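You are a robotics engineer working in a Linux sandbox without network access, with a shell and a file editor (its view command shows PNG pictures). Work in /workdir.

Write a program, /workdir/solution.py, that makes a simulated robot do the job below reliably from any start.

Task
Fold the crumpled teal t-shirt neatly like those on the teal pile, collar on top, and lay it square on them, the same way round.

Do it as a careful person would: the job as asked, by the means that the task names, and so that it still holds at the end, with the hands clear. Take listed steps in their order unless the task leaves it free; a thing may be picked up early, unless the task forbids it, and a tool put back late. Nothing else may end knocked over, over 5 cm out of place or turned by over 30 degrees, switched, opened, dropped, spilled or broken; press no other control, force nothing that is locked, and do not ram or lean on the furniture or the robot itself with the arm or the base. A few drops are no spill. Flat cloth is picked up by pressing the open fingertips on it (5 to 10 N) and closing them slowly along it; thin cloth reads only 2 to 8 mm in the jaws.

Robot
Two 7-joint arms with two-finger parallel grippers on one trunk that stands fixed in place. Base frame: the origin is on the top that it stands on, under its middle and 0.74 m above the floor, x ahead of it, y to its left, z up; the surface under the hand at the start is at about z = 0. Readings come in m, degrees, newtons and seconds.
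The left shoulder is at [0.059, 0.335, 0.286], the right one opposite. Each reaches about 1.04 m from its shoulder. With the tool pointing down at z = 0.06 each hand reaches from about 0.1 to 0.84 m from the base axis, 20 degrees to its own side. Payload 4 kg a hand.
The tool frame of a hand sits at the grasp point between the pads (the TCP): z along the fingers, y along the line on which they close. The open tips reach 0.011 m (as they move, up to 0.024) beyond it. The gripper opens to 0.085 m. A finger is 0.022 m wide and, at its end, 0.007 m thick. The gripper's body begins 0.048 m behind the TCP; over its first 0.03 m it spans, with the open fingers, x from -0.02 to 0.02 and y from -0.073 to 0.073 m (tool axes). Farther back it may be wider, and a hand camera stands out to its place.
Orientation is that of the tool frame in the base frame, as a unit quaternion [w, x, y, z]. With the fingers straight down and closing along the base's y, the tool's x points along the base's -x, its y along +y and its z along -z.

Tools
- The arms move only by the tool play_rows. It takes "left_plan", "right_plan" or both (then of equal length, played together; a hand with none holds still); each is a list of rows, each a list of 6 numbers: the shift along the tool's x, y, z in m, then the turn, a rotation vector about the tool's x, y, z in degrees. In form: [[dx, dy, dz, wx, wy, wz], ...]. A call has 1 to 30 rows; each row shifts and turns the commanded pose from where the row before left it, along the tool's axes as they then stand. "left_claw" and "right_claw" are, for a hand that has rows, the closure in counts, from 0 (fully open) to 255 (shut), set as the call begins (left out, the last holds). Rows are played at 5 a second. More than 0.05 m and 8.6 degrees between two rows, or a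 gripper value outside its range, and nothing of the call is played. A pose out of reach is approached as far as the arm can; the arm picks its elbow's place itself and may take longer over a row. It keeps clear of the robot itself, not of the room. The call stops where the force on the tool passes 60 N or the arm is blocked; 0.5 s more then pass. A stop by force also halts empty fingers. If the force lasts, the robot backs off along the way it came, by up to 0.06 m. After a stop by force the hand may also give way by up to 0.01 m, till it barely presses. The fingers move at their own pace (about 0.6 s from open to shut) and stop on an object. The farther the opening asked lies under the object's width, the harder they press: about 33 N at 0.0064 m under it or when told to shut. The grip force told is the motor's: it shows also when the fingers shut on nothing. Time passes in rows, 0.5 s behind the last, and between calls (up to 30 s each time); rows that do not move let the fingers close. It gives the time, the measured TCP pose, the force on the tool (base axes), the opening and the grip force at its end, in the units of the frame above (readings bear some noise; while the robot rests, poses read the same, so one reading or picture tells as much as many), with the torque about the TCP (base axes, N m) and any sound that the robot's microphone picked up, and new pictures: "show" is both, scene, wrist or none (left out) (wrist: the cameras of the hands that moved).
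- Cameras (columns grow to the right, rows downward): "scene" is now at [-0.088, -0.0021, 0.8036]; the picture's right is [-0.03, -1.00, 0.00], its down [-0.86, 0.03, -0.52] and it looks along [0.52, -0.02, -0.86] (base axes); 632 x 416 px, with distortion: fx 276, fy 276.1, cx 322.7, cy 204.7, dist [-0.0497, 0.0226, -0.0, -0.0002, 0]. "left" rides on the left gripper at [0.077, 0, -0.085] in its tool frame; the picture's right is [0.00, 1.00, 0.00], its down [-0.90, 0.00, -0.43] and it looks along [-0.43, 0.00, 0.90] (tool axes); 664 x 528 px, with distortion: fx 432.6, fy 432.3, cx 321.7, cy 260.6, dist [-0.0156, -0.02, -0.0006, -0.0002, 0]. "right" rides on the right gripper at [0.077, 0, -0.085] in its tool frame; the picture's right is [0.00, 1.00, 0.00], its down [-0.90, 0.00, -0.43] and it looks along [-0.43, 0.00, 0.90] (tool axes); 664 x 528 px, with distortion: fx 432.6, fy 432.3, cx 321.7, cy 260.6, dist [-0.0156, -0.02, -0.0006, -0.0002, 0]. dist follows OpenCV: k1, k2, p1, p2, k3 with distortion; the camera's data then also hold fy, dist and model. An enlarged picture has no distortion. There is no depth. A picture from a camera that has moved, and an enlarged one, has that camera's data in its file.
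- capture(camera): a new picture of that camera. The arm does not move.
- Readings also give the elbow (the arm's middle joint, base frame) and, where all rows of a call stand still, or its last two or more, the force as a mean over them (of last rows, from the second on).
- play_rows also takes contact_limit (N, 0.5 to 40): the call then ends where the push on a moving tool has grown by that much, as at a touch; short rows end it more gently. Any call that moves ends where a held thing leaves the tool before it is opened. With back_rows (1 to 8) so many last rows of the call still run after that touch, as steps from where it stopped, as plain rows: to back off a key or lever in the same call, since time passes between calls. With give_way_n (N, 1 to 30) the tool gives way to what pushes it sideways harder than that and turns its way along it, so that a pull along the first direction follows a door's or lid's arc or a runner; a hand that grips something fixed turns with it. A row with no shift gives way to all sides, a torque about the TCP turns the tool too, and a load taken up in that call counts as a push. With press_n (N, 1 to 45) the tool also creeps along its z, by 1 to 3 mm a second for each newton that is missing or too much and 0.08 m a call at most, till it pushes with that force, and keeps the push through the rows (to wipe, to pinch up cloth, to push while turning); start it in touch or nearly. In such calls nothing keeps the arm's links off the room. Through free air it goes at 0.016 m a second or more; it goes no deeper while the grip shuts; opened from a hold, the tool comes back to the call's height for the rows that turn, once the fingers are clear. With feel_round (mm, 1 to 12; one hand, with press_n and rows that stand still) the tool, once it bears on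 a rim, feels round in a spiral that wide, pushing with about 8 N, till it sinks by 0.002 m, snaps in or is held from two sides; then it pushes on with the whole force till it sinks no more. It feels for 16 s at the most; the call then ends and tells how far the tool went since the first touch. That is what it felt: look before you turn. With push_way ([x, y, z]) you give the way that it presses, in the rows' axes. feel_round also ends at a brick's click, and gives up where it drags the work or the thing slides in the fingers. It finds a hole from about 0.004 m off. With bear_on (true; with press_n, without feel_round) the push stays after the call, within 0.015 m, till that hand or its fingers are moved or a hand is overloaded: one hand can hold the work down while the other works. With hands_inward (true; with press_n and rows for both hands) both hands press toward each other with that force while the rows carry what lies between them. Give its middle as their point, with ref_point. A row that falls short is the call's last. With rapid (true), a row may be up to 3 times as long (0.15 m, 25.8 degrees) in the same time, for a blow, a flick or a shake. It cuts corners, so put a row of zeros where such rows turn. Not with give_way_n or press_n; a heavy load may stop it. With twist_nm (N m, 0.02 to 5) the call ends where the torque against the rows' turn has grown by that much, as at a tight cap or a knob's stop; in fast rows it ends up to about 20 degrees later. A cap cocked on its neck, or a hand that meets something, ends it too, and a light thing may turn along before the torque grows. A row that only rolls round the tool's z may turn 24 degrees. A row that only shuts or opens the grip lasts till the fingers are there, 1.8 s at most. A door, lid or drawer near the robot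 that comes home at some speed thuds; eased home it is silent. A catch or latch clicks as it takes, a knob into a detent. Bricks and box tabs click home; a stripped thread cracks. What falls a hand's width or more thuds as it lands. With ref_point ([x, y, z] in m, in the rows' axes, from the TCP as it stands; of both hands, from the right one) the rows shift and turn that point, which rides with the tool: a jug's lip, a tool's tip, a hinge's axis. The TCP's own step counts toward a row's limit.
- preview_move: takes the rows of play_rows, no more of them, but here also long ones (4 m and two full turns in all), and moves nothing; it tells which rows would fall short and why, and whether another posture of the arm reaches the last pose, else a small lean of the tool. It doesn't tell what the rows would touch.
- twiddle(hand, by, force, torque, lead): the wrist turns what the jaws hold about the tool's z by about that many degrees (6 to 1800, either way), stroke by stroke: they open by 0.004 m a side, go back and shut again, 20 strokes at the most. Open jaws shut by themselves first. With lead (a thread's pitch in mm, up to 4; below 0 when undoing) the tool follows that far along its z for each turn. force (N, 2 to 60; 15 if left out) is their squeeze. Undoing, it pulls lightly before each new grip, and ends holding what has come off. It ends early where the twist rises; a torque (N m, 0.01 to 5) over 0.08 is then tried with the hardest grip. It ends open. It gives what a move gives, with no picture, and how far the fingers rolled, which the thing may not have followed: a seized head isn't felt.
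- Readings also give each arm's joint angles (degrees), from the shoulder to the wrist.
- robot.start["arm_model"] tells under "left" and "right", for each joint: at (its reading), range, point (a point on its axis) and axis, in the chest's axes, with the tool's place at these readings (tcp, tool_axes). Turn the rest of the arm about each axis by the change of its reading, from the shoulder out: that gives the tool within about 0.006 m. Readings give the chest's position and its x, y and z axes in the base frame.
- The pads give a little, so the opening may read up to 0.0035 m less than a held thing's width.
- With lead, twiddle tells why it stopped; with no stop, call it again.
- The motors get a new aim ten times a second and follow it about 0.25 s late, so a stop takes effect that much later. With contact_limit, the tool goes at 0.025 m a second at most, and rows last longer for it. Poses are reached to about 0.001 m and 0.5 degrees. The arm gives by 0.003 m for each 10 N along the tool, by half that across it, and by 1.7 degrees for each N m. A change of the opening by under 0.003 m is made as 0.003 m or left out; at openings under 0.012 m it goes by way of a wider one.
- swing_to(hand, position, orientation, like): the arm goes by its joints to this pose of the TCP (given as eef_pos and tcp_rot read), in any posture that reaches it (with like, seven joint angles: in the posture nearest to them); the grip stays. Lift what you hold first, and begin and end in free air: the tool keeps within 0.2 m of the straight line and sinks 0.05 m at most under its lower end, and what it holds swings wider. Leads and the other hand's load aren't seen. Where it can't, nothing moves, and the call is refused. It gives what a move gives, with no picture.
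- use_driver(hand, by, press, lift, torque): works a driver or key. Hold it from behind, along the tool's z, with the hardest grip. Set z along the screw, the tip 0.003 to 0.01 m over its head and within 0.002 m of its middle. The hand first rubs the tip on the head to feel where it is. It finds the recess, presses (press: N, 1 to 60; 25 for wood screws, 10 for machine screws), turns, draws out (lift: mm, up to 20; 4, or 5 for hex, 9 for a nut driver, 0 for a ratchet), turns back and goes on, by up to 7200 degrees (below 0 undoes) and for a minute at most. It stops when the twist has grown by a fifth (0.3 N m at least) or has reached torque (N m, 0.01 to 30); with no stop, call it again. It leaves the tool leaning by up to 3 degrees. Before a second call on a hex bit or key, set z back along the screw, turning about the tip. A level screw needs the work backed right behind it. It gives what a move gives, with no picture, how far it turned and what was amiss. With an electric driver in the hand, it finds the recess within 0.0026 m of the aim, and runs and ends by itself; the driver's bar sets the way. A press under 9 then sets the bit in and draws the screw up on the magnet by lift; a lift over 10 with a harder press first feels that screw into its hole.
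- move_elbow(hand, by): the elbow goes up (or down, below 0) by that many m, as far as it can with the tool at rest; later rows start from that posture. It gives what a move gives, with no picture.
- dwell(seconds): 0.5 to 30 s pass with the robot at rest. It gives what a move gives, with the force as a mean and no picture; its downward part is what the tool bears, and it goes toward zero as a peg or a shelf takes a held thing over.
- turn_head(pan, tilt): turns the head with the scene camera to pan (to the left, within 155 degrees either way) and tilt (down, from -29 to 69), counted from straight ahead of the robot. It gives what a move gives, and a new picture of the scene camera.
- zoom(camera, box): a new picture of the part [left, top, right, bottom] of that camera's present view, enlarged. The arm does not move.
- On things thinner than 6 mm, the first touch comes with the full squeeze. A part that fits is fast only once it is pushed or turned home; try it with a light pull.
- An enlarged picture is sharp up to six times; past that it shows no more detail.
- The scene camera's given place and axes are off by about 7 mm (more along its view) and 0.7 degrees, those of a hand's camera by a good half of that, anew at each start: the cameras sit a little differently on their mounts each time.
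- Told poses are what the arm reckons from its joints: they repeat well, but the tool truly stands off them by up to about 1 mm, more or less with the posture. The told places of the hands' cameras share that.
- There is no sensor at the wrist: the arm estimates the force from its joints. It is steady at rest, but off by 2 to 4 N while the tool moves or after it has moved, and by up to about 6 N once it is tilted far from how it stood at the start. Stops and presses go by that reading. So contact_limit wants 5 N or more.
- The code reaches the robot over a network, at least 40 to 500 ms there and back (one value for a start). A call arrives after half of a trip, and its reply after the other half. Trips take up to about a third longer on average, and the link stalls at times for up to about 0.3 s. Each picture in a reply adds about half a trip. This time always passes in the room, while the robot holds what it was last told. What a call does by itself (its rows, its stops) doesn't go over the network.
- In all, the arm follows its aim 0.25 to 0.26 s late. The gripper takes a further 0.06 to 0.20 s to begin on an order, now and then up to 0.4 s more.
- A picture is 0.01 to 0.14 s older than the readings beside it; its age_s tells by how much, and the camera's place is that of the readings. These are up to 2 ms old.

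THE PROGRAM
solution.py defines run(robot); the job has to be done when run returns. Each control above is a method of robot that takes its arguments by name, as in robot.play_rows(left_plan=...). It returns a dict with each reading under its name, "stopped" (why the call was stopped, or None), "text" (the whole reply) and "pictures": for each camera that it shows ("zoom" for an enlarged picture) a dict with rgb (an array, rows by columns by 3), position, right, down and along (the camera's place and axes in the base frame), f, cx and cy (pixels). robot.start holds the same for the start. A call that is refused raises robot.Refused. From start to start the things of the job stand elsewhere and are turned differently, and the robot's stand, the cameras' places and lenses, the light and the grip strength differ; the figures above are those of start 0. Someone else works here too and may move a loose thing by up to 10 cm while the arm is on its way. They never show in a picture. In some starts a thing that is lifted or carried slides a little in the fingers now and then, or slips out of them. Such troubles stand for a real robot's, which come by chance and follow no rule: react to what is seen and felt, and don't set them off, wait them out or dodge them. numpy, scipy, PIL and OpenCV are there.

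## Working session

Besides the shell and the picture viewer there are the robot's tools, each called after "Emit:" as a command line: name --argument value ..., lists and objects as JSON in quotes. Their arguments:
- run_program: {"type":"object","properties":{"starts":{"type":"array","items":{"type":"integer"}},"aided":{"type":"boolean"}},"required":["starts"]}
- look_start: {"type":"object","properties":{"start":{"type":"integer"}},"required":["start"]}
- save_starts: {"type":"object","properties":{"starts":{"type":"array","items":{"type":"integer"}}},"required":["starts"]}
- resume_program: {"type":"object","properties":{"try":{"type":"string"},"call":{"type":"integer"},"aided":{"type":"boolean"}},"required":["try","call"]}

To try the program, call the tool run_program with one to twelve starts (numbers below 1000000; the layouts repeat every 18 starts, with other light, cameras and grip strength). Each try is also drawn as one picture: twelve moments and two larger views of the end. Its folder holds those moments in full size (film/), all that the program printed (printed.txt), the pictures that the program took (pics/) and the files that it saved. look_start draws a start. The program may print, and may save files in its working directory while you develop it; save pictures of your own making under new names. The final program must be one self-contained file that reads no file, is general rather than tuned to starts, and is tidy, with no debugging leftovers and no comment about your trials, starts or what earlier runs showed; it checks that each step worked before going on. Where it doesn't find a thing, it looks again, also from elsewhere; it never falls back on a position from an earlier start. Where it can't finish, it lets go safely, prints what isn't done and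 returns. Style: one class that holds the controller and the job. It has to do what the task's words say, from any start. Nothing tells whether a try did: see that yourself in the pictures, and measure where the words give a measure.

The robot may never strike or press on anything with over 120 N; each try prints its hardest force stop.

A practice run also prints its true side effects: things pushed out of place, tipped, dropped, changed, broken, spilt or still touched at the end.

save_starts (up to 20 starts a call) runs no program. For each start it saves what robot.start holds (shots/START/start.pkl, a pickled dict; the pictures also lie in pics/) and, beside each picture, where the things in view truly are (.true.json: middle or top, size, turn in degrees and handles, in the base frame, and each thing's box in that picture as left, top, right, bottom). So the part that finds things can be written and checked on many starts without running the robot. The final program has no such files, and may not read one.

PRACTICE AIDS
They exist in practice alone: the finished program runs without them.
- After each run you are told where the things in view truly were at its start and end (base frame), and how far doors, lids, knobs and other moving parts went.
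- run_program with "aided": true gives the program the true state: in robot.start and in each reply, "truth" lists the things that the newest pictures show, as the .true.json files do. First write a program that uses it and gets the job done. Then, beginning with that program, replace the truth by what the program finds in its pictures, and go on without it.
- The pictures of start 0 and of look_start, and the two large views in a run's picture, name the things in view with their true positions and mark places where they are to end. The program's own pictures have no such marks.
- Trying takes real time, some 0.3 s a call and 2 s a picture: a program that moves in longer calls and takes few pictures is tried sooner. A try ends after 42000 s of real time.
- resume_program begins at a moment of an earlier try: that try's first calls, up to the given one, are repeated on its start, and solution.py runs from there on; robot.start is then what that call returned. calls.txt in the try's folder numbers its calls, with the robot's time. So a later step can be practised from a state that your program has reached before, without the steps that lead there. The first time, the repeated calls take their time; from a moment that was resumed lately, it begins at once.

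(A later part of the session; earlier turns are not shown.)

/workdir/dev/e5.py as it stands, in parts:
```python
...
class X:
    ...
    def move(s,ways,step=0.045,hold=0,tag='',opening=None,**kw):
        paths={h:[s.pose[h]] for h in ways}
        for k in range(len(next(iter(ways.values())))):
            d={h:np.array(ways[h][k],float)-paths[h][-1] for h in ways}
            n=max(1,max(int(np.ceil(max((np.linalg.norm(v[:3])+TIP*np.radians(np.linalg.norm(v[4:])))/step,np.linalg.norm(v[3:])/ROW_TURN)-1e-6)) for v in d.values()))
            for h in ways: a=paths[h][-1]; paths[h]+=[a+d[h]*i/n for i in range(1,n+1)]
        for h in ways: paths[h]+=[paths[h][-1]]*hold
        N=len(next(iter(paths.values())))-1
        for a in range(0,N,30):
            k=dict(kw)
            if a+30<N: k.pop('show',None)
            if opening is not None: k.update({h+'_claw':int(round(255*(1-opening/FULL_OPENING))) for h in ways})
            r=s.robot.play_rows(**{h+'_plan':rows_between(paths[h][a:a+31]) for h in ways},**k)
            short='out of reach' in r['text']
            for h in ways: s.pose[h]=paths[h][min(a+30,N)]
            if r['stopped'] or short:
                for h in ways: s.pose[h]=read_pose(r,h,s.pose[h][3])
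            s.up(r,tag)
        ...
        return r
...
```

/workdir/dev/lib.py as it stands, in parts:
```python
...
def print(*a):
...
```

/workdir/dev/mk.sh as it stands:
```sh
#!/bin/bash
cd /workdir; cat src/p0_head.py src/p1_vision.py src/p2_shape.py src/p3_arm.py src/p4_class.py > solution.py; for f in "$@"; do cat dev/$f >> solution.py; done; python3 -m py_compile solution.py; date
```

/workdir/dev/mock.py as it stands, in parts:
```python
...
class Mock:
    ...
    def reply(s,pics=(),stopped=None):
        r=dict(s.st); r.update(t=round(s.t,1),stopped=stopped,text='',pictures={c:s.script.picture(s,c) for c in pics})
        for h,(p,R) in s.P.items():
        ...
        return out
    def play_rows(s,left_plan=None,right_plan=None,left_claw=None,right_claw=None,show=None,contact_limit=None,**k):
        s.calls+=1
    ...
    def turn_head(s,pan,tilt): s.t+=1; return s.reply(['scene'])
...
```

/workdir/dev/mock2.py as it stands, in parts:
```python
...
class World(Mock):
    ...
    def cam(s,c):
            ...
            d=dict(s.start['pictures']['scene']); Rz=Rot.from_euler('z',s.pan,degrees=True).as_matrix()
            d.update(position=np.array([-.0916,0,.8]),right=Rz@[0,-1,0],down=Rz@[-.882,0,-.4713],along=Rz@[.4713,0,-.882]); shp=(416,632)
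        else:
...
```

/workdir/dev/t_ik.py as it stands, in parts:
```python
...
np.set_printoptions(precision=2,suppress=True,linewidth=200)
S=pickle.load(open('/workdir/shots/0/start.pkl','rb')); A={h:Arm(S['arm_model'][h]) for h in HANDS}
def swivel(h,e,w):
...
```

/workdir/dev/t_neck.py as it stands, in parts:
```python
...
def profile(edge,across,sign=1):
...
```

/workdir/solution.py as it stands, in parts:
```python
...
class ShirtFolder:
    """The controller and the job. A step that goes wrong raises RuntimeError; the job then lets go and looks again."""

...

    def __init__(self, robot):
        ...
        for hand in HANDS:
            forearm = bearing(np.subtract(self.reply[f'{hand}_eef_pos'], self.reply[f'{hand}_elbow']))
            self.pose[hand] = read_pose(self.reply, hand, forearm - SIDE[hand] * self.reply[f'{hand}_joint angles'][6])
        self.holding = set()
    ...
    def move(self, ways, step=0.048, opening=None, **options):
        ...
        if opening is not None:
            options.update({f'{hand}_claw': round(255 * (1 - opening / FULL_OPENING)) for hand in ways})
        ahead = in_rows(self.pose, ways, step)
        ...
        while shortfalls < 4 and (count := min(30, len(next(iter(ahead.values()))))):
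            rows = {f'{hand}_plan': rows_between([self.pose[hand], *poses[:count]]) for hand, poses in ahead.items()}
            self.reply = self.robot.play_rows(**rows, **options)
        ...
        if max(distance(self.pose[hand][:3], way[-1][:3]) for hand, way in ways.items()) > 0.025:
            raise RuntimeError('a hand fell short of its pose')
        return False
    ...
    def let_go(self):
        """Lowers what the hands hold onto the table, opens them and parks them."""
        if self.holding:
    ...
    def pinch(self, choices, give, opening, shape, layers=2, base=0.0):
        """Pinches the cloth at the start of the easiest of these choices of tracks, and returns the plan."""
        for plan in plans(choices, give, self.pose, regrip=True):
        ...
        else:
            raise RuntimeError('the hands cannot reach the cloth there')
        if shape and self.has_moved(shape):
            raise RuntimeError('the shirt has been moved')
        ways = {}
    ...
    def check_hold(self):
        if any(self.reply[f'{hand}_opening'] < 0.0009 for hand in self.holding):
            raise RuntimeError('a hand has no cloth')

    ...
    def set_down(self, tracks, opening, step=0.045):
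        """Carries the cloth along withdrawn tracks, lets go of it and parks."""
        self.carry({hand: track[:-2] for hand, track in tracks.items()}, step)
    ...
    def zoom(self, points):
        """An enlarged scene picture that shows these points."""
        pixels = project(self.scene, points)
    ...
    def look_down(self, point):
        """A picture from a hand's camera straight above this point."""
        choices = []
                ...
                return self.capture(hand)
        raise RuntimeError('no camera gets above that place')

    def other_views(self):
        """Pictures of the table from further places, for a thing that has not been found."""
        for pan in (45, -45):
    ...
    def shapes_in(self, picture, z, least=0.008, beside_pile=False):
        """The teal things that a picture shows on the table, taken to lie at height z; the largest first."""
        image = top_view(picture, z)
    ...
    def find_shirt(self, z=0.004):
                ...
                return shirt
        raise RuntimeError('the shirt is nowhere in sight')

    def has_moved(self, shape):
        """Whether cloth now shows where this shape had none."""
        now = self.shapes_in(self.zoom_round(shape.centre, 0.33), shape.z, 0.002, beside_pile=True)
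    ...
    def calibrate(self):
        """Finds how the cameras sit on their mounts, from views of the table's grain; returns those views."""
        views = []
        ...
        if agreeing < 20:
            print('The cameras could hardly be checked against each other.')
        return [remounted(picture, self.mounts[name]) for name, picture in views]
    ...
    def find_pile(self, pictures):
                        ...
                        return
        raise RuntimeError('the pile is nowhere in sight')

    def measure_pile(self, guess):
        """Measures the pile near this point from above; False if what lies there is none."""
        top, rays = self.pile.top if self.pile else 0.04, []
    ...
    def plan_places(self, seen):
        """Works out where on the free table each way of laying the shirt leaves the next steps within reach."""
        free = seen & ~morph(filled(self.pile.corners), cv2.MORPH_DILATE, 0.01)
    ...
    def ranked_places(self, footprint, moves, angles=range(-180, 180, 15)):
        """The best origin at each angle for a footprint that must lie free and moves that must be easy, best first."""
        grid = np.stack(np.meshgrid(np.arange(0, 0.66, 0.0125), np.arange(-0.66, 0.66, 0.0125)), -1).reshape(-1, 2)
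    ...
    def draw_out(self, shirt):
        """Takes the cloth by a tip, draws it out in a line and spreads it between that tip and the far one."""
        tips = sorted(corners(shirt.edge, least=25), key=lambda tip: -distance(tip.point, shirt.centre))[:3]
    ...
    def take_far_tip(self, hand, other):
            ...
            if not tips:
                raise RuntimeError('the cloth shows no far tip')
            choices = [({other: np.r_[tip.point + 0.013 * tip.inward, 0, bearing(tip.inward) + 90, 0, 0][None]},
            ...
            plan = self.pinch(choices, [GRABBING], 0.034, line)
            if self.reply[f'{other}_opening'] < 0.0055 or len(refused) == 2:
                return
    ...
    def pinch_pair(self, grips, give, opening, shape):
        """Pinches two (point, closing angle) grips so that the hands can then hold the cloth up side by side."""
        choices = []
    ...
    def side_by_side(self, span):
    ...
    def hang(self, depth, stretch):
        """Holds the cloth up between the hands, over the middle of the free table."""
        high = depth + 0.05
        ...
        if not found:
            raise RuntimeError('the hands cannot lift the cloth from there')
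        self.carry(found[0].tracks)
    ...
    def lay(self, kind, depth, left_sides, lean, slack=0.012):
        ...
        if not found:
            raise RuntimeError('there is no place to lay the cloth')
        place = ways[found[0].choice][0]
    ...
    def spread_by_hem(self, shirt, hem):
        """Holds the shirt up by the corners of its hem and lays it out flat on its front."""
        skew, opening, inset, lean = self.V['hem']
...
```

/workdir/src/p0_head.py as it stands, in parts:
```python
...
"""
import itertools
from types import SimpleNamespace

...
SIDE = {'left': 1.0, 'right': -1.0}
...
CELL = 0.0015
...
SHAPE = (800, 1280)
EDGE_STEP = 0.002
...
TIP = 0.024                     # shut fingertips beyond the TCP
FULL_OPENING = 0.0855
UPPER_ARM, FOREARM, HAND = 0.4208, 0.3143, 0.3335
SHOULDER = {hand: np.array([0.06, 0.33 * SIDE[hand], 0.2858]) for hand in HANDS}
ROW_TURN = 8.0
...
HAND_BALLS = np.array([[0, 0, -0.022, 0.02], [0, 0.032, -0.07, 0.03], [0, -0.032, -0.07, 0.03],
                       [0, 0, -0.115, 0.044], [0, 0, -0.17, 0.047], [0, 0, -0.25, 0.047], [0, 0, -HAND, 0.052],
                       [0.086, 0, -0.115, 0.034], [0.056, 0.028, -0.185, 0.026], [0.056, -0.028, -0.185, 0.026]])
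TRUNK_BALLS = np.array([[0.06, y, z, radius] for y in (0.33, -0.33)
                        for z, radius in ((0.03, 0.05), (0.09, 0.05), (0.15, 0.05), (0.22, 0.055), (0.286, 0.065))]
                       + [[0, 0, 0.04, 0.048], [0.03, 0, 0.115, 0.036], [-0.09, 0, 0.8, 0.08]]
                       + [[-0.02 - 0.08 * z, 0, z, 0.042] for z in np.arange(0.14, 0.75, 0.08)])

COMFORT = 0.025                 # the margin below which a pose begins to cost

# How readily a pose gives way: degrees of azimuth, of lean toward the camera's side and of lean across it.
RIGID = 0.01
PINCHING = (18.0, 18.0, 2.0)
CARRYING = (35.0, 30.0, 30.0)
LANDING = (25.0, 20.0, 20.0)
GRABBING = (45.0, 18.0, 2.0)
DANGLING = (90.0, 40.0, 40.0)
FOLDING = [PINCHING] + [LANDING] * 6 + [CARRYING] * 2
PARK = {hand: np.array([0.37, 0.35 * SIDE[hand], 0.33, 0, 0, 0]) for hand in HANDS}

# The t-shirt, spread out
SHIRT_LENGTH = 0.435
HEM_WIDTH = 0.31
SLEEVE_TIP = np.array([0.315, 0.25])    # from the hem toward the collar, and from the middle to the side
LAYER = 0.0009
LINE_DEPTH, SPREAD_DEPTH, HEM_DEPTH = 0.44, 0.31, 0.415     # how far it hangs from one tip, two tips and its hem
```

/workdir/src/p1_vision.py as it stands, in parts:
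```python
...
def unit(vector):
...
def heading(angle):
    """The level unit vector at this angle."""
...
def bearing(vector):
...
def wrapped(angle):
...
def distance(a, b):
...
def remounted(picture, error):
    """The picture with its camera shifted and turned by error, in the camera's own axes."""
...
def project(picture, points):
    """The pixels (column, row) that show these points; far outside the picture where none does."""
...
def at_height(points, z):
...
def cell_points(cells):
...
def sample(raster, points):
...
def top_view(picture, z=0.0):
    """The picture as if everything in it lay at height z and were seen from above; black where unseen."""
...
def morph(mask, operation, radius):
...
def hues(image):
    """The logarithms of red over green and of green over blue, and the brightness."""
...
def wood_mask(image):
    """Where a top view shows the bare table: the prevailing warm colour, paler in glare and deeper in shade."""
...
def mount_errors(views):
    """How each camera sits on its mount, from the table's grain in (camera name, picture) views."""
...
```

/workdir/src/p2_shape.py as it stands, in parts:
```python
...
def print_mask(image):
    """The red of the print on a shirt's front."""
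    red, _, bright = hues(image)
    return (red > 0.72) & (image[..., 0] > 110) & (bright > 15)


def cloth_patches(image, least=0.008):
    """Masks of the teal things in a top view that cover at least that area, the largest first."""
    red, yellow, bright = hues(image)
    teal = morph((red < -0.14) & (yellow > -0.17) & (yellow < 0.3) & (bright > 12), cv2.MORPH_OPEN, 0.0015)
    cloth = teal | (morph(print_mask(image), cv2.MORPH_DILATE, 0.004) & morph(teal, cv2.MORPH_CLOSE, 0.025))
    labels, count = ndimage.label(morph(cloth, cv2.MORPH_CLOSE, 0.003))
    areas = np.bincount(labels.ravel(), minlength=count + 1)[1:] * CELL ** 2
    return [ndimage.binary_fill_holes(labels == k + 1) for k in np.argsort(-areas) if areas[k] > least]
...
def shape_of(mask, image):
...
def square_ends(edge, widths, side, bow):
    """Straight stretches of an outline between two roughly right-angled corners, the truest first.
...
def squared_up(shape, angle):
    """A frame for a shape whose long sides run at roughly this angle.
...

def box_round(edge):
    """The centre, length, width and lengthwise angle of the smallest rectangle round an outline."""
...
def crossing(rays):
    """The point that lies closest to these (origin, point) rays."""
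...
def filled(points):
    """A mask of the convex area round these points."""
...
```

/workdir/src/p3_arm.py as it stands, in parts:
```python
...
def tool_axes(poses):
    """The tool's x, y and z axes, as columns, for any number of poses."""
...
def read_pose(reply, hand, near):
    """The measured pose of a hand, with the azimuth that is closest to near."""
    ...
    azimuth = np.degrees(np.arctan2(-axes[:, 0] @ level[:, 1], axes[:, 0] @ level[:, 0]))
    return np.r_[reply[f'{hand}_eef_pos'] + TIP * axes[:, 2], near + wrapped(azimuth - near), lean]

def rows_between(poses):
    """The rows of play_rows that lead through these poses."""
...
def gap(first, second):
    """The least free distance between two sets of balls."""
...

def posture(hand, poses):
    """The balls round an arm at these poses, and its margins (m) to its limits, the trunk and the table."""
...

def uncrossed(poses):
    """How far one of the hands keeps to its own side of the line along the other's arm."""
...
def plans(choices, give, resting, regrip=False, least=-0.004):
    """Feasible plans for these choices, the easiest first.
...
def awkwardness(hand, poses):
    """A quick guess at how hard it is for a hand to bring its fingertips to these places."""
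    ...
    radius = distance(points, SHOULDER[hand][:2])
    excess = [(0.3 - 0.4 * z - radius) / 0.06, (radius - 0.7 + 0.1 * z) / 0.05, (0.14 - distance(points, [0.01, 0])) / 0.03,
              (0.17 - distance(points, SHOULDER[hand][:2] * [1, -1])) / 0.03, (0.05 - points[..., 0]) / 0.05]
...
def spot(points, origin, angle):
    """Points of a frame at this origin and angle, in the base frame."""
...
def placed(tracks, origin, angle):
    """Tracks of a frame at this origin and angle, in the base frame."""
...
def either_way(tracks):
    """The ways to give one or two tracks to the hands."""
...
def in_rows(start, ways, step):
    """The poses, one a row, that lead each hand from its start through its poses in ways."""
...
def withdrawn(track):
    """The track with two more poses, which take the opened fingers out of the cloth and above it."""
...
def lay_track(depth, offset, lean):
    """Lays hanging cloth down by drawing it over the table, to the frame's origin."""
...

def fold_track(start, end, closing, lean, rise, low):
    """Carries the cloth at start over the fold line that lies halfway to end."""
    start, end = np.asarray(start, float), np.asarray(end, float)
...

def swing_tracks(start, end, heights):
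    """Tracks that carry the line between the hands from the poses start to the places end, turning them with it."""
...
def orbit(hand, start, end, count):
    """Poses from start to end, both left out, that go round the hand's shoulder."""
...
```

View /workdir/pics/m.png

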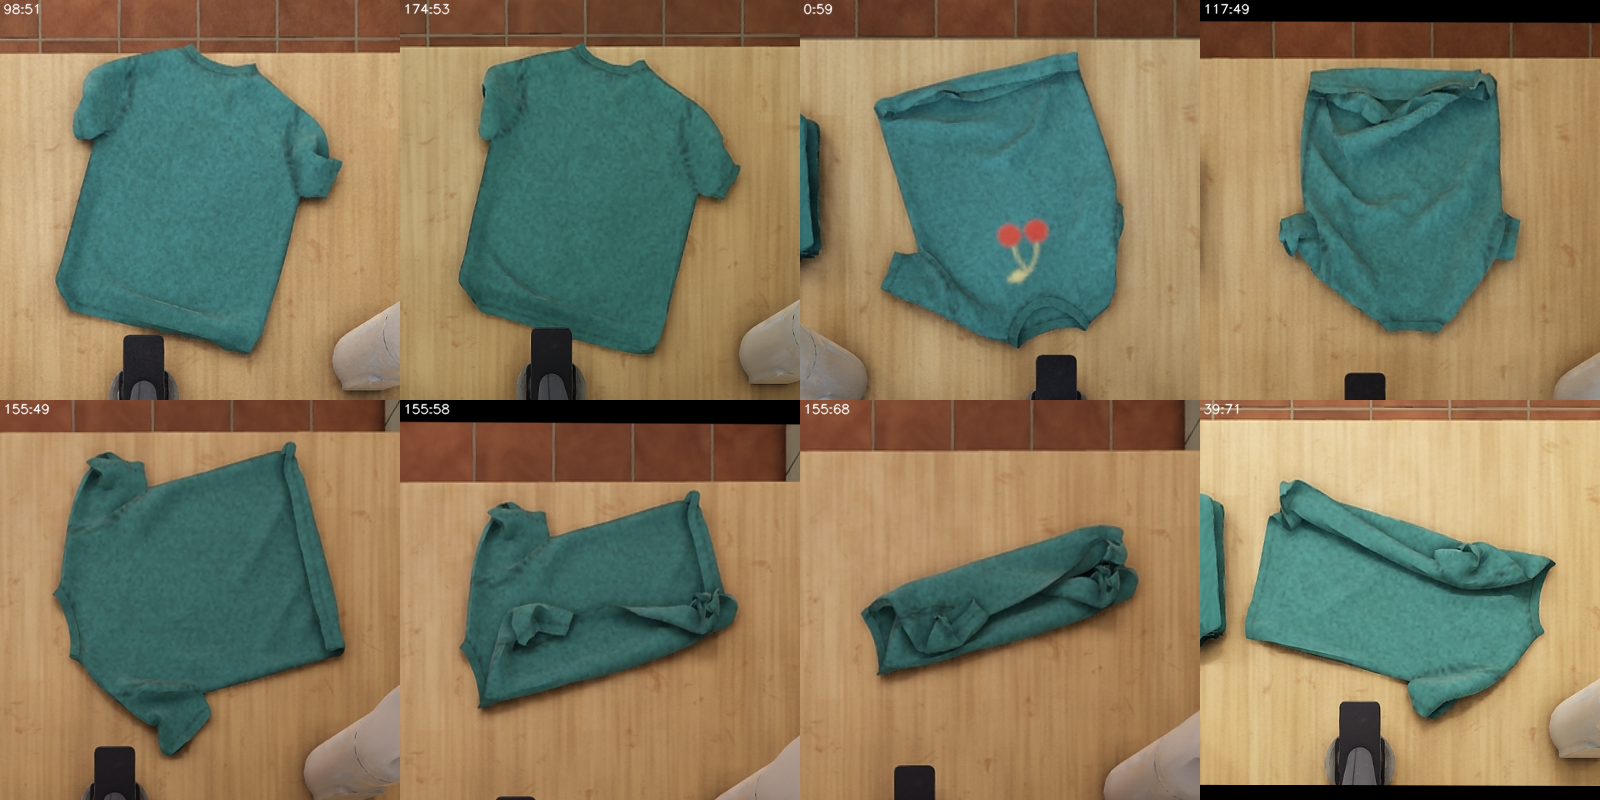

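```bash
cd /workdir; cp -r src /workdir/dev/src_006; python3 - <<'E'
import re
def sub(path,old,new):
    s=open(path).read(); assert s.count(old)==1,(path,old,s.count(old)); open(path,'w').write(s.replace(old,new))
# ---- head
sub('src/p0_head.py','import itertools\n','import contextlib\nimport itertools\n')
sub('src/p0_head.py',"COMFORT = 0.025                 # the margin below which a pose begins to cost\n",
"""ELBOW_BACK, ELBOW_OUT = 0.09, 0.585     # how far an elbow may go behind the base and to its side
COMFORT = 0.025                 # the margin below which a pose begins to cost
LEAST_MARGINS = (0.0, -0.008)   # the margins that a way is tried with
""")
sub('src/p0_head.py',"""LINE_DEPTH, SPREAD_DEPTH""","""LINE_DEPTH, SPREAD_DEPTH""")
open('src/p0_head.py','a').write('''
# The job
SIZE_TOLERANCE = 0.021
STICKING_OUT = 0.012
TIME_LIMIT, STEP_LIMIT = 750.0, 45
''')
# ---- shape
sub('src/p2_shape.py','''    red, _, bright = hues(image)
    return (red > 0.72) & (image[..., 0] > 110) & (bright > 15)
''','''    red, _, bright = hues(image)
    return (red > 0.72) & (image[..., 0] > 110) & (bright > 15)


def shows_print(image):
    """Whether a picture of hanging cloth shows the print, which glare may pale, in the midst of teal."""
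    red, yellow, bright = hues(image)
    teal = (red < -0.1) & (yellow > -0.17) & (yellow < 0.3) & (bright > 12)
    inside = ndimage.binary_fill_holes(ndimage.binary_closing(teal, iterations=3))
    return (inside & (red > 0.45) & (red - yellow > 0.35)).sum() > 0.001 * teal.size
''')
sub('src/p2_shape.py','''def box_round(edge):''','''def profile(frame, way, offsets):
    """How far a frame's outline reaches in a way along one of its axes, at these offsets along the other."""
    near = abs(frame.edge @ np.abs(way)[::-1] - np.asarray(offsets)[..., None]) < EDGE_STEP
    return np.where(near, frame.edge @ way, -1).max(-1)


def flank(frame, side):
    """Points along the left (1) or right (-1) side of a frame's outline: how far along and how far out."""
    along = np.arange(0.004, frame.length - 0.03, EDGE_STEP)
    return along, profile(frame, (0, side), along)


def neck_in(frame):
    """How far the neck lies to the left in a frame, and by how much the outline there departs from a collar's."""
    across, offsets = np.arange(-0.14, 0.14, EDGE_STEP), np.linspace(-0.064, 0.064, 65)
    collar = np.where(abs(offsets) < 0.05, -0.018 * (1 - (offsets / 0.05) ** 2), -0.4 * (abs(offsets) - 0.05))
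    windows = np.lib.stride_tricks.sliding_window_view(profile(frame, (1, 0), across), len(offsets))
    misfit = (windows - collar).std(1)
    return across[misfit.argmin() + len(offsets) // 2], misfit.min()


def box_round(edge):''')
# ---- arm
s=open('src/p3_arm.py').read()
a=s.index('def posture(hand, poses):'); b=s.index('def uncrossed(poses):')
s=s[:a]+'''def arm_balls(poses, axes, elbow, shoulder):
    """The balls round an arm, and their margins (m) to the trunk and the table."""
    wrist = poses[..., :3] - HAND * axes[..., 2]
    links = [wrist + share * (elbow - wrist) for share in (0.25, 0.5, 0.75, 1.0)]
    links += [elbow + share * (shoulder - elbow) for share in (0.25, 0.5, 0.75)]
    hand = poses[..., None, :3] + HAND_BALLS[:, :3] @ np.swapaxes(axes, -1, -2)
    centres = np.concatenate([hand, np.stack(links, -2)], -2)
    radii = np.r_[HAND_BALLS[:, 3], 0.05, 0.05, 0.055, 0.065, 0.055, 0.055, 0.055]
    return (centres, radii), [gap((centres[..., :-3, :], radii[:-3]), (TRUNK_BALLS[:, :3], TRUNK_BALLS[:, 3])),
                              (centres[..., 3:, 2] - radii[3:]).min(-1), wrist[..., 0] + ELBOW_BACK]


def posture(hand, poses):
    """The balls round an arm that takes these poses with its elbow up, and its margins (m) to all its limits."""
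    poses = np.asarray(poses, float)
    axes, shoulder = tool_axes(poses), SHOULDER[hand]
    wrist = poses[..., :3] - HAND * axes[..., 2]
    reach, way = distance(wrist, shoulder), unit(wrist - shoulder)
    span = np.clip(reach, 0.15, 0.73)[..., None]
    foot = (UPPER_ARM ** 2 - FOREARM ** 2 + span ** 2) / (2 * span)
    elbow = shoulder + foot * way + np.sqrt(UPPER_ARM ** 2 - foot ** 2) * unit([0, 0, 1] - way * way[..., 2:])
    bend = np.degrees(np.arccos(np.clip((unit(wrist - elbow) * axes[..., 2]).sum(-1), -1, 1)))
    outward = unit(way[..., :2])
    balls, margins = arm_balls(poses, axes, elbow, shoulder)
    margins += [0.722 - reach, reach - 0.245, 0.002 * (114 - bend), 0.002 * (160 - abs(poses[..., 3] - bearing(way))),
                0.5 * (((elbow - shoulder)[..., :2] * outward).sum(-1) + 0.06),
                0.5 * (elbow[..., 0] - 0.09 * abs(outward[..., 1]) + ELBOW_BACK), 0.5 * (ELBOW_OUT - abs(elbow[..., 1]))]
    return balls, np.stack(margins, -1)


def joint_frames(model, angles):
    """The places and axes of an arm's joints, and its TCP and tool axes, at these joint angles."""
    turn, shift, places, axes = np.eye(3), CHEST, [], []
    turns = Rotation.from_rotvec(np.radians(angles - model['at'])[:, None] * model['axis']).as_matrix()
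    for point, axis, own in zip(model['point'], model['axis'], turns):
        places.append(shift + turn @ point)
        axes.append(turn @ axis)
        turn = turn @ own
        shift = places[-1] - turn @ point
    return np.array(places), np.array(axes), shift + turn @ model['tcp'], turn @ np.transpose(model['tool_axes'])


def followed(hand, model, angles, poses):
    """Like posture, for an arm that sets out with these joint angles and turns its joints as little as it can."""
    path, elbows, misses, wanted = [], [], [], tool_axes(poses)
    for pose, axes in zip(poses, wanted):
        for _ in range(4):
            places, pivots, tcp, tool = joint_frames(model, angles)
            miss = np.r_[pose[:3] - TIP * axes[:, 2] - tcp, 0.3 * Rotation.from_matrix(axes @ tool.T).as_rotvec()]
            if np.linalg.norm(miss) < 0.001:
                break
            slopes = np.vstack([np.cross(pivots, tcp - places).T, 0.3 * pivots.T])
            change = slopes.T @ np.linalg.solve(slopes @ slopes.T + 1e-4 * np.eye(6), miss)
            angles = angles + np.degrees(np.clip(change, -0.2, 0.2))
        path.append(angles)
        elbows.append(places[3])
        misses.append(np.linalg.norm(miss))
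    path, elbows, (lowest, highest) = np.array(path), np.array(elbows), np.transpose(model['range'])
    balls, margins = arm_balls(poses, wanted, elbows, SHOULDER[hand])
    margins += [0.004 * (np.minimum(path - lowest, highest - path).min(1) - 2), 0.006 - np.array(misses),
                elbows[:, 0] + ELBOW_BACK, ELBOW_OUT - abs(elbows[:, 1])]
    return balls, np.stack(margins, -1)


'''+s[b:]
open('src/p3_arm.py','w').write(s)
sub('src/p0_head.py',"SHOULDER = {hand: np.array([0.06, 0.33 * SIDE[hand], 0.2858]) for hand in HANDS}","CHEST = np.array([0, 0, 0.2858])\nSHOULDER = {hand: CHEST + [0.06, 0.33 * SIDE[hand], 0] for hand in HANDS}")
sub('src/p3_arm.py',"excess = [(0.3 - 0.4 * z - radius) / 0.06,","excess = [(0.28 - radius) / 0.06,")
sub('src/p3_arm.py','''def fold_track(start, end, closing, lean, rise, low):
    """Carries the cloth at start over the fold line that lies halfway to end."""''','''def fold_track(start, end, closing, lean, rise, low):
    """Carries the cloth at start over the fold line that lies about halfway to end."""''')
E
cat > src/p4_class.py <<'E'

class ShirtFolder:
    """The controller and the job. A step that goes wrong raises RuntimeError; the job then lets go and looks again."""

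    V = dict(hem=(0.032, 0.014, 25), side=(0.034, 0.011, 30, 0.7), up=(0.04, 0.014, 20), carry=(0.045, 0.008, 20))

    def __init__(self, robot):
        self.robot = robot
        self.reply = robot.start
        self.mounts = {name: np.zeros(6) for name in ('scene', *HANDS)}
        self.pose = {}
        for hand in HANDS:
            forearm = bearing(np.subtract(self.reply[f'{hand}_eef_pos'], self.reply[f'{hand}_elbow']))
            self.pose[hand] = read_pose(self.reply, hand, forearm - SIDE[hand] * self.joints(hand)[6])
        self.holding = set()
        self.scene = self.seen = self.table = self.room = self.pile = self.hub = self.expected = self.places = None
        self.collar_angle = None        # known from the time that the shirt has been laid out flat
        self.on_pile = False
        self.draws = self.lays = self.tucks = self.setbacks = 0

    # ------------------------------------------------------------ moving

    def joints(self, hand):
        return np.array(self.reply[f'{hand}_joint angles'])

    def move(self, ways, step=0.048, opening=None, **options):
        """Plays the rows that lead each hand through its poses; with a contact_limit a touch ends them."""
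        if opening is not None:
            options.update({f'{hand}_claw': round(255 * (1 - opening / FULL_OPENING)) for hand in ways})
        ahead = in_rows(self.pose, ways, step)
        shortfalls = 0
        while shortfalls < 4 and (count := min(30, len(next(iter(ahead.values()))))):
            rows = {f'{hand}_plan': rows_between([self.pose[hand], *poses[:count]]) for hand, poses in ahead.items()}
            self.reply = self.robot.play_rows(**rows, **options)
            if not self.reply['stopped'] and 'out of reach' not in self.reply['text']:
                self.pose.update({hand: poses[count - 1] for hand, poses in ahead.items()})
                ahead = {hand: poses[count:] for hand, poses in ahead.items()}
                continue
            self.read_poses(ways)
            if self.reply['stopped']:
                if 'contact_limit' in options:
                    return
                raise RuntimeError(self.reply['stopped'])
            shortfalls += 1
            scale = [1, 1, 1, 0.002, 0.002, 0.002]
            off = sum(distance(poses[:count] * scale, self.pose[hand] * scale) for hand, poses in ahead.items())
            rest = {hand: poses[off.argmin() + 1 + shortfalls:] for hand, poses in ahead.items()}
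            ahead = in_rows(self.pose, rest, step)
        if max(distance(self.pose[hand][:3], way[-1][:3]) for hand, way in ways.items()) > 0.025:
            raise RuntimeError('a hand fell short of its pose')

    def read_poses(self, hands):
        self.pose.update({hand: read_pose(self.reply, hand, self.pose[hand][3]) for hand in hands})

    def set_jaws(self, hands, opening):
        self.move({hand: [self.pose[hand]] for hand in hands}, opening=opening)

    def is_clear(self, legs, least):
        """Whether the arms keep this margin, or the one that they have now, in going these ways one after the other."""
        poses = {hand: self.pose[hand][None] for hand in HANDS}
        for ways in legs:
            rows = in_rows({hand: poses[hand][-1] for hand in ways}, ways, 0.04)
            count = len(next(iter(rows.values())))
            poses = {hand: np.vstack([poses[hand], rows.get(hand, poses[hand][[-1] * count])]) for hand in HANDS}
        models = self.robot.start['arm_model']
        balls, margins = zip(*(followed(hand, models[hand], self.joints(hand), poses[hand]) for hand in HANDS))
        margins = np.column_stack([*margins, gap(*balls) - 0.004])
        return (margins > np.minimum(least, margins[0] - 0.002)).all()

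    def first_clear(self, found, trouble):
        """The first of these plans that the arms can follow from where they are."""
        for least, plan in itertools.product(LEAST_MARGINS, found[:8]):
            if self.is_clear([plan.tracks], least):
                return plan
        raise RuntimeError(trouble)

    def travel(self, goals, least, opening=None, then=()):
        """Takes empty hands to their goals, together or in turn; False if that way or the ways then are not clear."""
        orders = [[list(goals)]]
        if len(goals) > 1:
            orders += [[[hand] for hand in order] for order in itertools.permutations(goals)]
        for order in orders:
            at, legs = dict(self.pose), []
            for hands in order:
                arches = {hand: orbit(hand, at[hand], goals[hand], 6) for hand in hands}
                for arch in arches.values():
                    arch[:, 2] = np.maximum(arch[:, 2], 0.12)
                arches = plans([(arches, 0)], [CARRYING] * 6, at, least=-np.inf)[0].tracks
                legs.append({hand: [*arches[hand], goals[hand]] for hand in hands})
                at.update({hand: goals[hand] for hand in hands})
            if self.is_clear([*legs, *then], least):
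                for leg in legs:
                    self.move(leg, opening=opening)
                return True
        return False

    def go(self, goals, opening=None):
        return any(self.travel(goals, least, opening) for least in LEAST_MARGINS)

    def park(self):
        """Takes the empty hands out of the scene camera's view of the work, with their elbows up."""
        goals = {hand: PARK[hand] + [0, 0, 0, np.clip(self.pose[hand][3], -100, 100), 0, 0]
                 for hand in HANDS if hand not in self.holding}
        away = {hand: goal for hand, goal in goals.items() if distance(self.pose[hand][:3], goal[:3]) > 0.01}
        if away and self.go(away):
            self.read_poses(away)
        for hand, goal in goals.items():
            if distance(self.pose[hand][:3], goal[:3]) > 0.01 or abs(self.joints(hand)[2]) > 15:
                axes = tool_axes(goal)
                self.reply = self.robot.swing_to(hand=hand, position=(goal[:3] - TIP * axes[:, 2]).tolist(),
                                                 orientation=np.roll(Rotation.from_matrix(axes).as_quat(), 1).tolist(),
                                                 like=[-4, 0, 0, 98, 0, 82, float(-SIDE[hand] * goal[3])])
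                self.pose[hand] = read_pose(self.reply, hand, goal[3])

    def let_go(self):
        """Lowers what the hands hold onto the table, opens them and parks them."""
        hands = list(self.holding)
        if hands:
            if max(self.pose[hand][2] for hand in hands) > 0.09:
                with contextlib.suppress(RuntimeError):
                    self.lower(hands)
            self.set_jaws(hands, 0.05)
            self.holding.clear()
        low = {hand: [pose + [0, 0, 0.12 - pose[2], 0, 0, 0]] for hand, pose in self.pose.items() if pose[2] < 0.1}
        if low:
            self.move(low)
        self.park()

    def lower(self, hands):
        """Brings these hands down over the middle of the free table, or as near to it as they get."""
        over = self.hub - np.mean([self.pose[hand][:2] for hand in hands], 0)
        choices = [({hand: np.array([[*(self.pose[hand][:2] + share * over), z, self.pose[hand][3], 0, 0]
                                     for z in (max(self.pose[hand][2], 0.2), 0.07)]) for hand in hands}, 30 * (1 - share))
                   for share in (1, 0.6, 0.3, 0)]
        found = plans(choices, [DANGLING] * 2, self.pose, least=-0.02)
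        self.move(self.first_clear(found, 'the hands cannot come down').tracks)

    # ------------------------------------------------------------ holding cloth

    def pinch(self, choices, give, opening, shape, layers=2, base=0.0):
        """Pinches the cloth at the start of the easiest of these choices of tracks, and returns the plan."""
        for least, plan in itertools.product(LEAST_MARGINS, plans(choices, give, self.pose, regrip=True)[:8]):
            above = {hand: track[0] + [0, 0, 0.07, 0, 0, 0] for hand, track in plan.tracks.items()}
            if self.travel(above, least, opening, then=[plan.tracks]):
                break
        else:
            raise RuntimeError('the hands cannot reach the cloth there')
        if shape and self.has_moved(shape):
            raise RuntimeError('the shirt has been moved')
        ways = {}
        for hand, track in plan.tracks.items():
            low = base - 0.0043 + 0.7 * LAYER * layers + 0.011 * np.sin(np.radians(np.linalg.norm(track[0, 4:])))
            ways[hand] = [np.r_[track[0, :2], low + above, track[0, 3:]] for above in (0.025, 0.006, 0)]
        self.move(ways)
        self.holding |= set(ways)
        self.set_jaws(ways, 0)
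        self.check_hold()
        return plan

    def check_hold(self):
        if any(self.reply[f'{hand}_opening'] < 0.0009 for hand in self.holding):
            raise RuntimeError('a hand has no cloth')

    def carry(self, tracks, step=0.045):
        self.move(tracks, step)
        self.check_hold()

    def set_down(self, tracks, opening, step=0.045):
        """Carries the cloth along withdrawn tracks, lets go of it and parks."""
        self.carry({hand: track[:-2] for hand, track in tracks.items()}, step)
        self.set_jaws(tracks, opening)
        self.holding.clear()
        self.move({hand: track[-2:] for hand, track in tracks.items()})
        self.park()

    # ------------------------------------------------------------ looking

    def capture(self, camera):
        return remounted(self.robot.capture(camera=camera)['pictures'][camera], self.mounts[camera])

    def aim_head(self, pan):
        self.reply = self.robot.turn_head(pan=pan, tilt=62)
        self.scene = self.reply['pictures']['scene']

    def zoom(self, points):
        """An enlarged scene picture that shows these points."""
        pixels = project(self.scene, points)
        size = np.array(self.scene['rgb'].shape[1::-1]) - 1
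        box = np.r_[np.clip(pixels.min(0), 0, size - 40), np.clip(pixels.max(0), 40, size)]
        picture = self.robot.zoom(camera='scene', box=[int(value) for value in box])['pictures']['zoom']
        return remounted(picture, self.mounts['scene'])

    def zoom_round(self, centre, radius):
        return self.zoom(at_height(centre + radius * heading(np.arange(0, 360, 45)), 0.0))

    def look_down(self, point):
        """A picture from a hand's camera straight above this point."""
        choices = []
        for hand, turn in itertools.product(HANDS, range(-135, 180, 45)):
            azimuth = bearing(point - SHOULDER[hand][:2]) + turn
            pose = np.r_[point, 0.47, azimuth, 17 * heading(azimuth)]
            pose[:3] -= tool_axes(pose) @ [0.077, 0, -0.085 - TIP]
            choices.append(({hand: pose[None]}, 0))
        for plan in plans(choices, [(RIGID, 4, 4)], self.pose):
            (hand, track), = plan.tracks.items()
            if self.go({hand: track[0]}, FULL_OPENING):
                return self.capture(hand)
        raise RuntimeError('no camera gets above that place')

    def other_views(self):
        """Pictures of the table from further places, for a thing that has not been found."""
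        for pan in (45, -45):
            self.aim_head(pan)
            picture = self.capture('scene')
            self.aim_head(0)
            yield picture
        for point in ([0.3, 0.55], [0.3, -0.55], [0.3, 0.15], [0.3, -0.15]):
            if sample(self.table, point):
                picture = self.look_down(np.array(point))
                self.park()
                yield picture

    def shapes_in(self, picture, z, least=0.008, beside_pile=False):
        """The teal things that a picture shows on the table, taken to lie at height z; the largest first."""
        image = top_view(picture, z)
        unseen = morph(image.max(-1) == 0, cv2.MORPH_DILATE, 0.005)
        if beside_pile:
            rays = np.vstack([at_height(self.pile.corners, top) for top in (0, self.pile.top)]) - picture['position']
            hidden = picture['position'] + rays * (z - picture['position'][2]) / rays[:, 2:]
            image[morph(filled(hidden[:, :2]), cv2.MORPH_DILATE, 0.012)] = 0
        masks = [mask for mask in cloth_patches(image, least) if (mask & self.table).sum() > 0.5 * mask.sum()]
        shapes = [shape_of(mask, image) for mask in masks]
        for shape in shapes:
            shape.z, shape.whole = z, not (shape.mask & unseen).any()
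        return shapes

    def find_shirt(self):
        """The shirt's shape on the table; the smaller it is, the higher its edges are taken to lie."""
        def pictures():
            yield self.zoom_round(self.expected, 0.33)
            yield self.zoom_round(self.hub, 0.7)
            yield from self.other_views()

        for picture in pictures():
            for shirt in self.shapes_in(picture, 0.004, beside_pile=True)[:1]:
                if not shirt.whole or picture['f'] < 450:
                    picture = self.zoom_round(shirt.centre, 0.38)
                height = np.clip(0.0005 / shirt.area, 0.004, 0.012)
                shirt = (self.shapes_in(picture, height, beside_pile=True) or [shirt])[0]
                self.expected = shirt.centre
                return shirt
        raise RuntimeError('the shirt is nowhere in sight')

    def has_moved(self, shape):
        """Whether cloth now shows where this shape had none."""
        now = self.shapes_in(self.zoom_round(shape.centre, 0.33), shape.z, 0.002, beside_pile=True)
        before = morph(shape.mask, cv2.MORPH_DILATE, 0.006)
        return sum((other.mask & ~before).sum() for other in now) * CELL ** 2 > 0.0007

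    def pile_has_moved(self):
        """Whether bare table shows where the pile stood."""
        wood = wood_mask(top_view(self.zoom_round(self.pile.centre, 0.3), self.pile.top / 2))
        return wood[filled(self.pile.corners)].mean() > 0.1

    # ------------------------------------------------------------ getting to know the table

    def calibrate(self):
        """Finds how the cameras sit on their mounts, from views of the table's grain; returns those views."""
        views = []
        first = {hand: np.sign(self.pose[hand][3]) for hand in HANDS}
        for x, y, turn, lean in ((0.41, 0.24, 65, 0), (0.42, 0.22, 0, 15), (0.38, 0.25, -65, 0)):
            goals = {hand: np.array([x, y * SIDE[hand], 0.33, turn * first[hand], lean, 0]) for hand in HANDS}
            if not self.go(goals, FULL_OPENING):
                self.park()
                self.go(goals, FULL_OPENING)
            views += [(hand, self.capture(hand)) for hand in HANDS]
        self.park()
        views += [('scene', self.zoom_round([0.3, y], 0.3)) for y in (0.18, -0.18)]
        errors, agreeing = mount_errors(views[::-1])
        if agreeing < 20:
            print('The cameras could hardly be checked against each other.')
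        self.mounts = errors
        return [remounted(picture, errors[name]) for name, picture in views]

    def survey(self):
        """Checks the cameras and finds the table and the pile."""
        self.mounts = {name: np.zeros(6) for name in self.mounts}
        self.aim_head(0)
        views = self.calibrate()
        overview = self.capture('scene')
        image = top_view(overview)
        cloth = morph(np.any([np.zeros(SHAPE, bool), *cloth_patches(image, 0.002)], 0), cv2.MORPH_DILATE, 0.012)
        labels = ndimage.label(morph(wood_mask(image) | cloth, cv2.MORPH_CLOSE, 0.015))[0]
        self.seen = ndimage.binary_fill_holes(labels == np.bincount(labels[labels > 0]).argmax())
        self.table = filled(cell_points(np.argwhere(self.seen)[::20]))
        self.find_pile([overview, *views])

    def find_pile(self, pictures):
        """Looks for the pile in these and further pictures, and plans the work beside it."""
        tried = []
        for picture in itertools.chain(pictures, self.other_views()):
            for shape in sorted(self.shapes_in(picture, 0.03, 0.002), key=lambda shape: -shape.printed):
                if shape.printed > 0.0002 and all(distance(shape.centre, point) > 0.15 for point in tried):
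                    tried.append(shape.centre)
                    if self.measure_pile(shape.centre):
                        self.park()
                        self.plan_places()
                        return
        raise RuntimeError('the pile is nowhere in sight')

    def measure_pile(self, guess):
        """Measures the pile near this point from above; False if what lies there is none."""
        top, rays = self.pile.top if self.pile else 0.04, []
        aside = 0.0 if self.pile else 0.07 * unit(self.pose['left'][:2] + self.pose['right'][:2] - 2 * guess)
        for _ in range(4):
            point = guess if rays else guess + aside
            picture = self.look_down(point)
            shapes = [shape for shape in self.shapes_in(picture, top - 0.008) if distance(shape.centre, guess) < 0.17]
            shape = max(shapes, key=lambda shape: shape.printed, default=None)
            if shape is None or shape.printed < 0.0003:
                return False
            rays.append((picture['position'], at_height(shape.marks.mean(0), shape.z)))
            guess = box_round(shape.edge)[0]
            if distance(point, guess) < 0.03 and shape.whole:
                break
        if not self.pile and distance(rays[0][0], rays[-1][0]) > 0.04:
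            top = np.clip(crossing([rays[0], rays[-1]])[2], 0.015, 0.12)
            shape = min(self.shapes_in(picture, top - 0.008), key=lambda shape: distance(shape.centre, guess))
        centre, length, width, angle = box_round(shape.edge)
        if shape.area < 0.86 * length * width or not 0.15 < length < 0.3:
            return False
        mark = shape.marks.mean(0)
        angle += 180 * ((mark - centre) @ heading(angle) > 0)
        corners = spot(np.array([[1, 1], [1, -1], [-1, -1], [-1, 1]]) * [length / 2, width / 2], centre, angle)
        self.pile = SimpleNamespace(centre=centre, length=length, width=width, angle=angle, top=top, mark=mark,
                                    origin=centre - length / 2 * heading(angle), corners=corners)
        return True

    def plan_places(self):
        """Works out where on the free table each way of laying the shirt leaves the next steps within reach."""
        free = self.seen & ~morph(filled(self.pile.corners), cv2.MORPH_DILATE, 0.01)
        for x, y, radius in ((0.06, 0.33, 0.06), (0.06, -0.33, 0.06), (0.0, 0.0, 0.05), (0.04, 0.0, 0.04)):
            free &= ~filled([x, y] + radius * heading(np.arange(0, 360, 20)))
        self.room = CELL * (ndimage.distance_transform_edt(free) - ndimage.distance_transform_edt(~free))

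        def pair(*points):
            return np.array([[[*point, 0, 0, 0, 0]] for point in points], float)

        def mirrored(*points):
            return np.vstack([points, np.multiply(points, [1, -1])])

        def laying(depth, *offsets):
            return np.array([lay_track(depth, offset, 0)[:-2] for offset in offsets])

        hanging = np.array([[[0, y, z, 0, 0, 0] for z in (0.1, 0.4)] for y in (0.2, -0.2)])
        self.hub = self.ranked_places(mirrored([-0.13, 0.1], [0.13, 0.1], [0, 0.22]), [hanging], [0])[0].origin
        self.expected = self.hub
        line = self.ranked_places(mirrored([0, 0.03], [0.25, 0.1], [0.44, 0.13], [0.48, 0.04]),
                                  [laying(LINE_DEPTH, 0), pair((0, 0), (0.43, 0.08)), pair((0, 0), (0.43, -0.08))])
        spread = self.ranked_places(mirrored([-0.06, 0], [-0.02, 0.24], [0.14, 0.18], [0.3, 0.16], [0.3, 0]),
                                    [laying(SPREAD_DEPTH, 0.21, -0.21), pair((0.27, 0.14), (0.27, -0.14))])
        fold = SHIRT_LENGTH - 0.014 - self.pile.length
        folds = [self.side_tracks([(0, HEM_WIDTH / 2), (0.31, 0.21)], side, self.pile.width / 2) for side in (1, -1)]
        folds.append(self.hem_tracks([-0.014, -0.014], fold))
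        footprint = mirrored([-0.015, 0.16], [-0.015, 0.05], [0.12, 0.16], [0.23, 0.2], [0.3, 0.225], [0.38, 0.14],
                             [0.41, 0.05])
        flat = self.ranked_places(footprint, [laying(HEM_DEPTH, 0.145, -0.145), *folds])[:14]
        for place in flat:
            tasks = [([(way, 0) for way in either_way(placed(tracks, place.origin, place.angle))], FOLDING)
                     for tracks in folds]
            tasks.append((self.pile_tracks(spot([fold, 0], place.origin, place.angle), place.angle, self.pile.length), PILING))
            for choices, give in tasks:
                found = plans(choices, give, PARK, regrip=True)
                place.cost += min(found[0].cost, 30) if found else 40
        self.places = {'line': line, 'spread': spread, 'flat': flat}

    def ranked_places(self, footprint, moves, angles=range(-180, 180, 15)):
        """The best origin at each angle for a footprint that must lie free and moves that must be easy, best first."""
        grid = np.stack(np.meshgrid(np.arange(0, 0.66, 0.0125), np.arange(-0.66, 0.66, 0.0125)), -1).reshape(-1, 2)
        places, footprint = [], np.vstack([footprint, (footprint + footprint.mean(0)) / 2, footprint.mean(0)])
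        for angle in angles:
            crowding = (np.maximum(1 - sample(self.room, spot(footprint, grid[:, None], angle)) / 0.03, 0) ** 2).sum(1)
            keep = np.argsort(crowding)[:800]
            cost = crowding[keep] + (distance(spot(footprint.mean(0), grid[keep], angle), [0.33, 0]) / 0.3) ** 2
            for tracks in moves:
                poses = placed(tracks, 0, angle)[:, None] + np.c_[grid[keep], np.zeros((len(keep), 4))][:, None]
                cost = cost + np.min([sum(awkwardness(hand, track).mean(-1) for hand, track in way.items())
                                      for way in either_way(poses)], 0)
            places.append(SimpleNamespace(origin=grid[keep[cost.argmin()]], angle=angle, cost=cost.min()))
        return sorted(places, key=lambda place: place.cost)

    # ------------------------------------------------------------ spreading the shirt

    def spread(self, shirt):
        """Takes the shirt by the best hold that it offers: its hem, a cuff, or else any tip."""
        hems = [end for end in square_ends(shirt.edge, (0.27, 0.35), 0.09, 0.025) if end.flaw < 1.7]
        cuffs = [end for end in square_ends(shirt.edge, (0.08, 0.12), 0.035, 0.01) if end.flaw < 1.6]
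        promising = self.lays < 6 and self.setbacks < 2
        self.lays += 1
        if promising and hems and shirt.area > 0.08:
            self.spread_by_hem(shirt, hems[0])
        elif promising and cuffs and shirt.area > 0.06:
            self.spread_by_cuff(shirt, cuffs[0])
        else:
            self.lays = 0
            self.draw_out(shirt)

    def draw_out(self, shirt):
        """Takes the cloth by a tip, draws it out in a line and spreads it between that tip and the far one."""
        tips = sorted(corners(shirt.edge, least=25), key=lambda tip: -distance(tip.point, shirt.centre))[:3]
        choices, places = [], []
        for (rank, tip), (hand, other) in itertools.product(enumerate(tips), (HANDS, HANDS[::-1])):
            start = np.r_[tip.point + 0.018 * tip.inward, 0, bearing(tip.inward), 0, 0]
            lays = [placed(lay_track(LINE_DEPTH, 0, 0)[:-2], place.origin, place.angle) for place in self.places['line']]
            costs = [place.cost + awkwardness(hand, lay).mean() + awkwardness(other, lay[1] * [1, 1, 0, 1, 1, 1])
                     + 8 * max(0, SIDE[hand] * heading(place.angle)[1] + 0.5)
                     for place, lay in zip(self.places['line'], lays)]
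            for k in np.argsort(costs)[:2]:
                lays[k][:, 3], lays[k][-1, 2] = start[3], 0.025
                rise = [start + share * (lays[k][0] - start) + [0, 0, 0.06, 0, 0, 0] for share in (0.2, 0.6)]
                choices.append(({hand: np.vstack([start, rise, lays[k]])}, costs[k] + 5 * ((rank - self.draws) % len(tips))))
                places.append(self.places['line'][k])
        self.draws += 1
        plan = self.pinch(choices, [GRABBING] + [DANGLING] * 8, 0.045, shirt)
        (hand, track), = plan.tracks.items()
        self.carry({hand: track[1:]})
        self.expected = spot([0.22, 0], places[plan.choice].origin, places[plan.choice].angle)
        self.take_far_tip(hand, HANDS[hand == 'left'])
        self.hang(SPREAD_DEPTH, stretch=True)
        self.lay('spread', SPREAD_DEPTH)

    def take_far_tip(self, hand, other):
        """Gives the other hand a thin tip at the far end of the cloth that trails from the one."""
        refused = []
        for last in (False, False, True):
            line = self.find_shirt()
            farthest = distance(line.edge, self.pose[hand][:2]).max()
            tips, choices = [], []
            for tip in corners(line.edge, 0.02, 35):
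                short = farthest - distance(tip.point, self.pose[hand][:2])
                if short < 0.08:
                    tried = sum(distance(tip.point, point) < 0.04 for point in refused)
                    grip = np.r_[tip.point + 0.013 * tip.inward, 0, bearing(tip.inward) + 90, 0, 0]
                    choices.append(({other: grip[None]}, short / 0.02 - tip.turn / 8 + 20 * tried))
                    tips.append(tip.point)
            if not tips:
                raise RuntimeError('the cloth shows no far tip')
            plan = self.pinch(choices, [GRABBING], 0.034, line)
            if last or self.reply[f'{other}_opening'] < 0.0055:
                return
            refused.append(tips[plan.choice])
            self.set_jaws([other], 0.034)
            self.holding.discard(other)
            self.move({other: [self.pose[other] + [0, 0, 0.1, 0, 0, 0]]})
            self.park()

    def spread_by_cuff(self, shirt, cuff):
        """Spreads the shirt between an open cuff and the end that lies farthest from it, which lays the hem bare."""
        far = shirt.edge[distance(shirt.edge, cuff.middle).argmax()]
        near = shirt.edge[distance(shirt.edge, far) < 0.035]
        inward = unit(near.mean(0) - far + 0.01 * unit(shirt.centre - far))
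        grips = [(cuff.middle + 0.014 * cuff.inward, bearing(cuff.inward)), (far + 0.018 * inward, bearing(inward))]
        self.pinch_pair(grips, GRABBING, 0.038, shirt)
        self.hang(SPREAD_DEPTH, stretch=True)
        self.lay('spread', SPREAD_DEPTH)

    def spread_by_shoulders(self, frame):
        """Holds a flat shirt up by its shoulders, so that a pleat falls out of its hem, and lays it down again."""
        self.lays += 1
        grips = []
        for side in (1, -1):
            tip = frame.edge[(frame.edge @ [0.85, side]).argmax()]
            inward = unit([-0.85, -side])
            grips.append((spot(tip + 0.013 * inward, frame.origin, frame.angle), frame.angle + bearing(inward)))
        self.pinch_pair(grips, GRABBING, 0.034, frame.shape)
        self.hang(SHOULDER_DEPTH, stretch=False)
        self.lay('spread', SHOULDER_DEPTH, slack=0.0)

    def spread_by_hem(self, shirt, hem):
        """Holds the shirt up by the corners of its hem and lays it out flat on its front."""
        opening, inset, lean = self.V['hem']
        grips = [(point + inset * hem.inward + 0.014 * sign * hem.across, bearing(hem.inward))
                 for point, sign in zip(hem.points, (1, -1))]
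        self.pinch_pair(grips, PINCHING, opening, shirt)
        self.hang(HEM_DEPTH, stretch=False)
        self.collar_angle = self.lay('flat', HEM_DEPTH, lean, slack=-0.005).angle
        self.tucks = 0

    def pinch_pair(self, grips, give, opening, shape):
        """Pinches two (point, closing angle) grips so that the hands can then hold the cloth up side by side."""
        choices = []
        for way in either_way([np.r_[point, 0, closing + 90, 0, 0] for point, closing in grips]):
            line = way['left'][:2] - way['right'][:2]
            tracks = swing_tracks(way, side_by_side(self.hub, np.linalg.norm(line)), [0, 0.18, 0.3, 0.35])
            choices.append((tracks, (wrapped(bearing(line) - 90) / 90) ** 2))
        self.pinch(choices, [give] + [CARRYING] * 3, opening, shape)

    def span(self):
        return distance(self.pose['left'][:2], self.pose['right'][:2])

    def hang(self, depth, stretch):
        """Holds the cloth up between the hands, over the middle of the free table."""
        high = depth + 0.05
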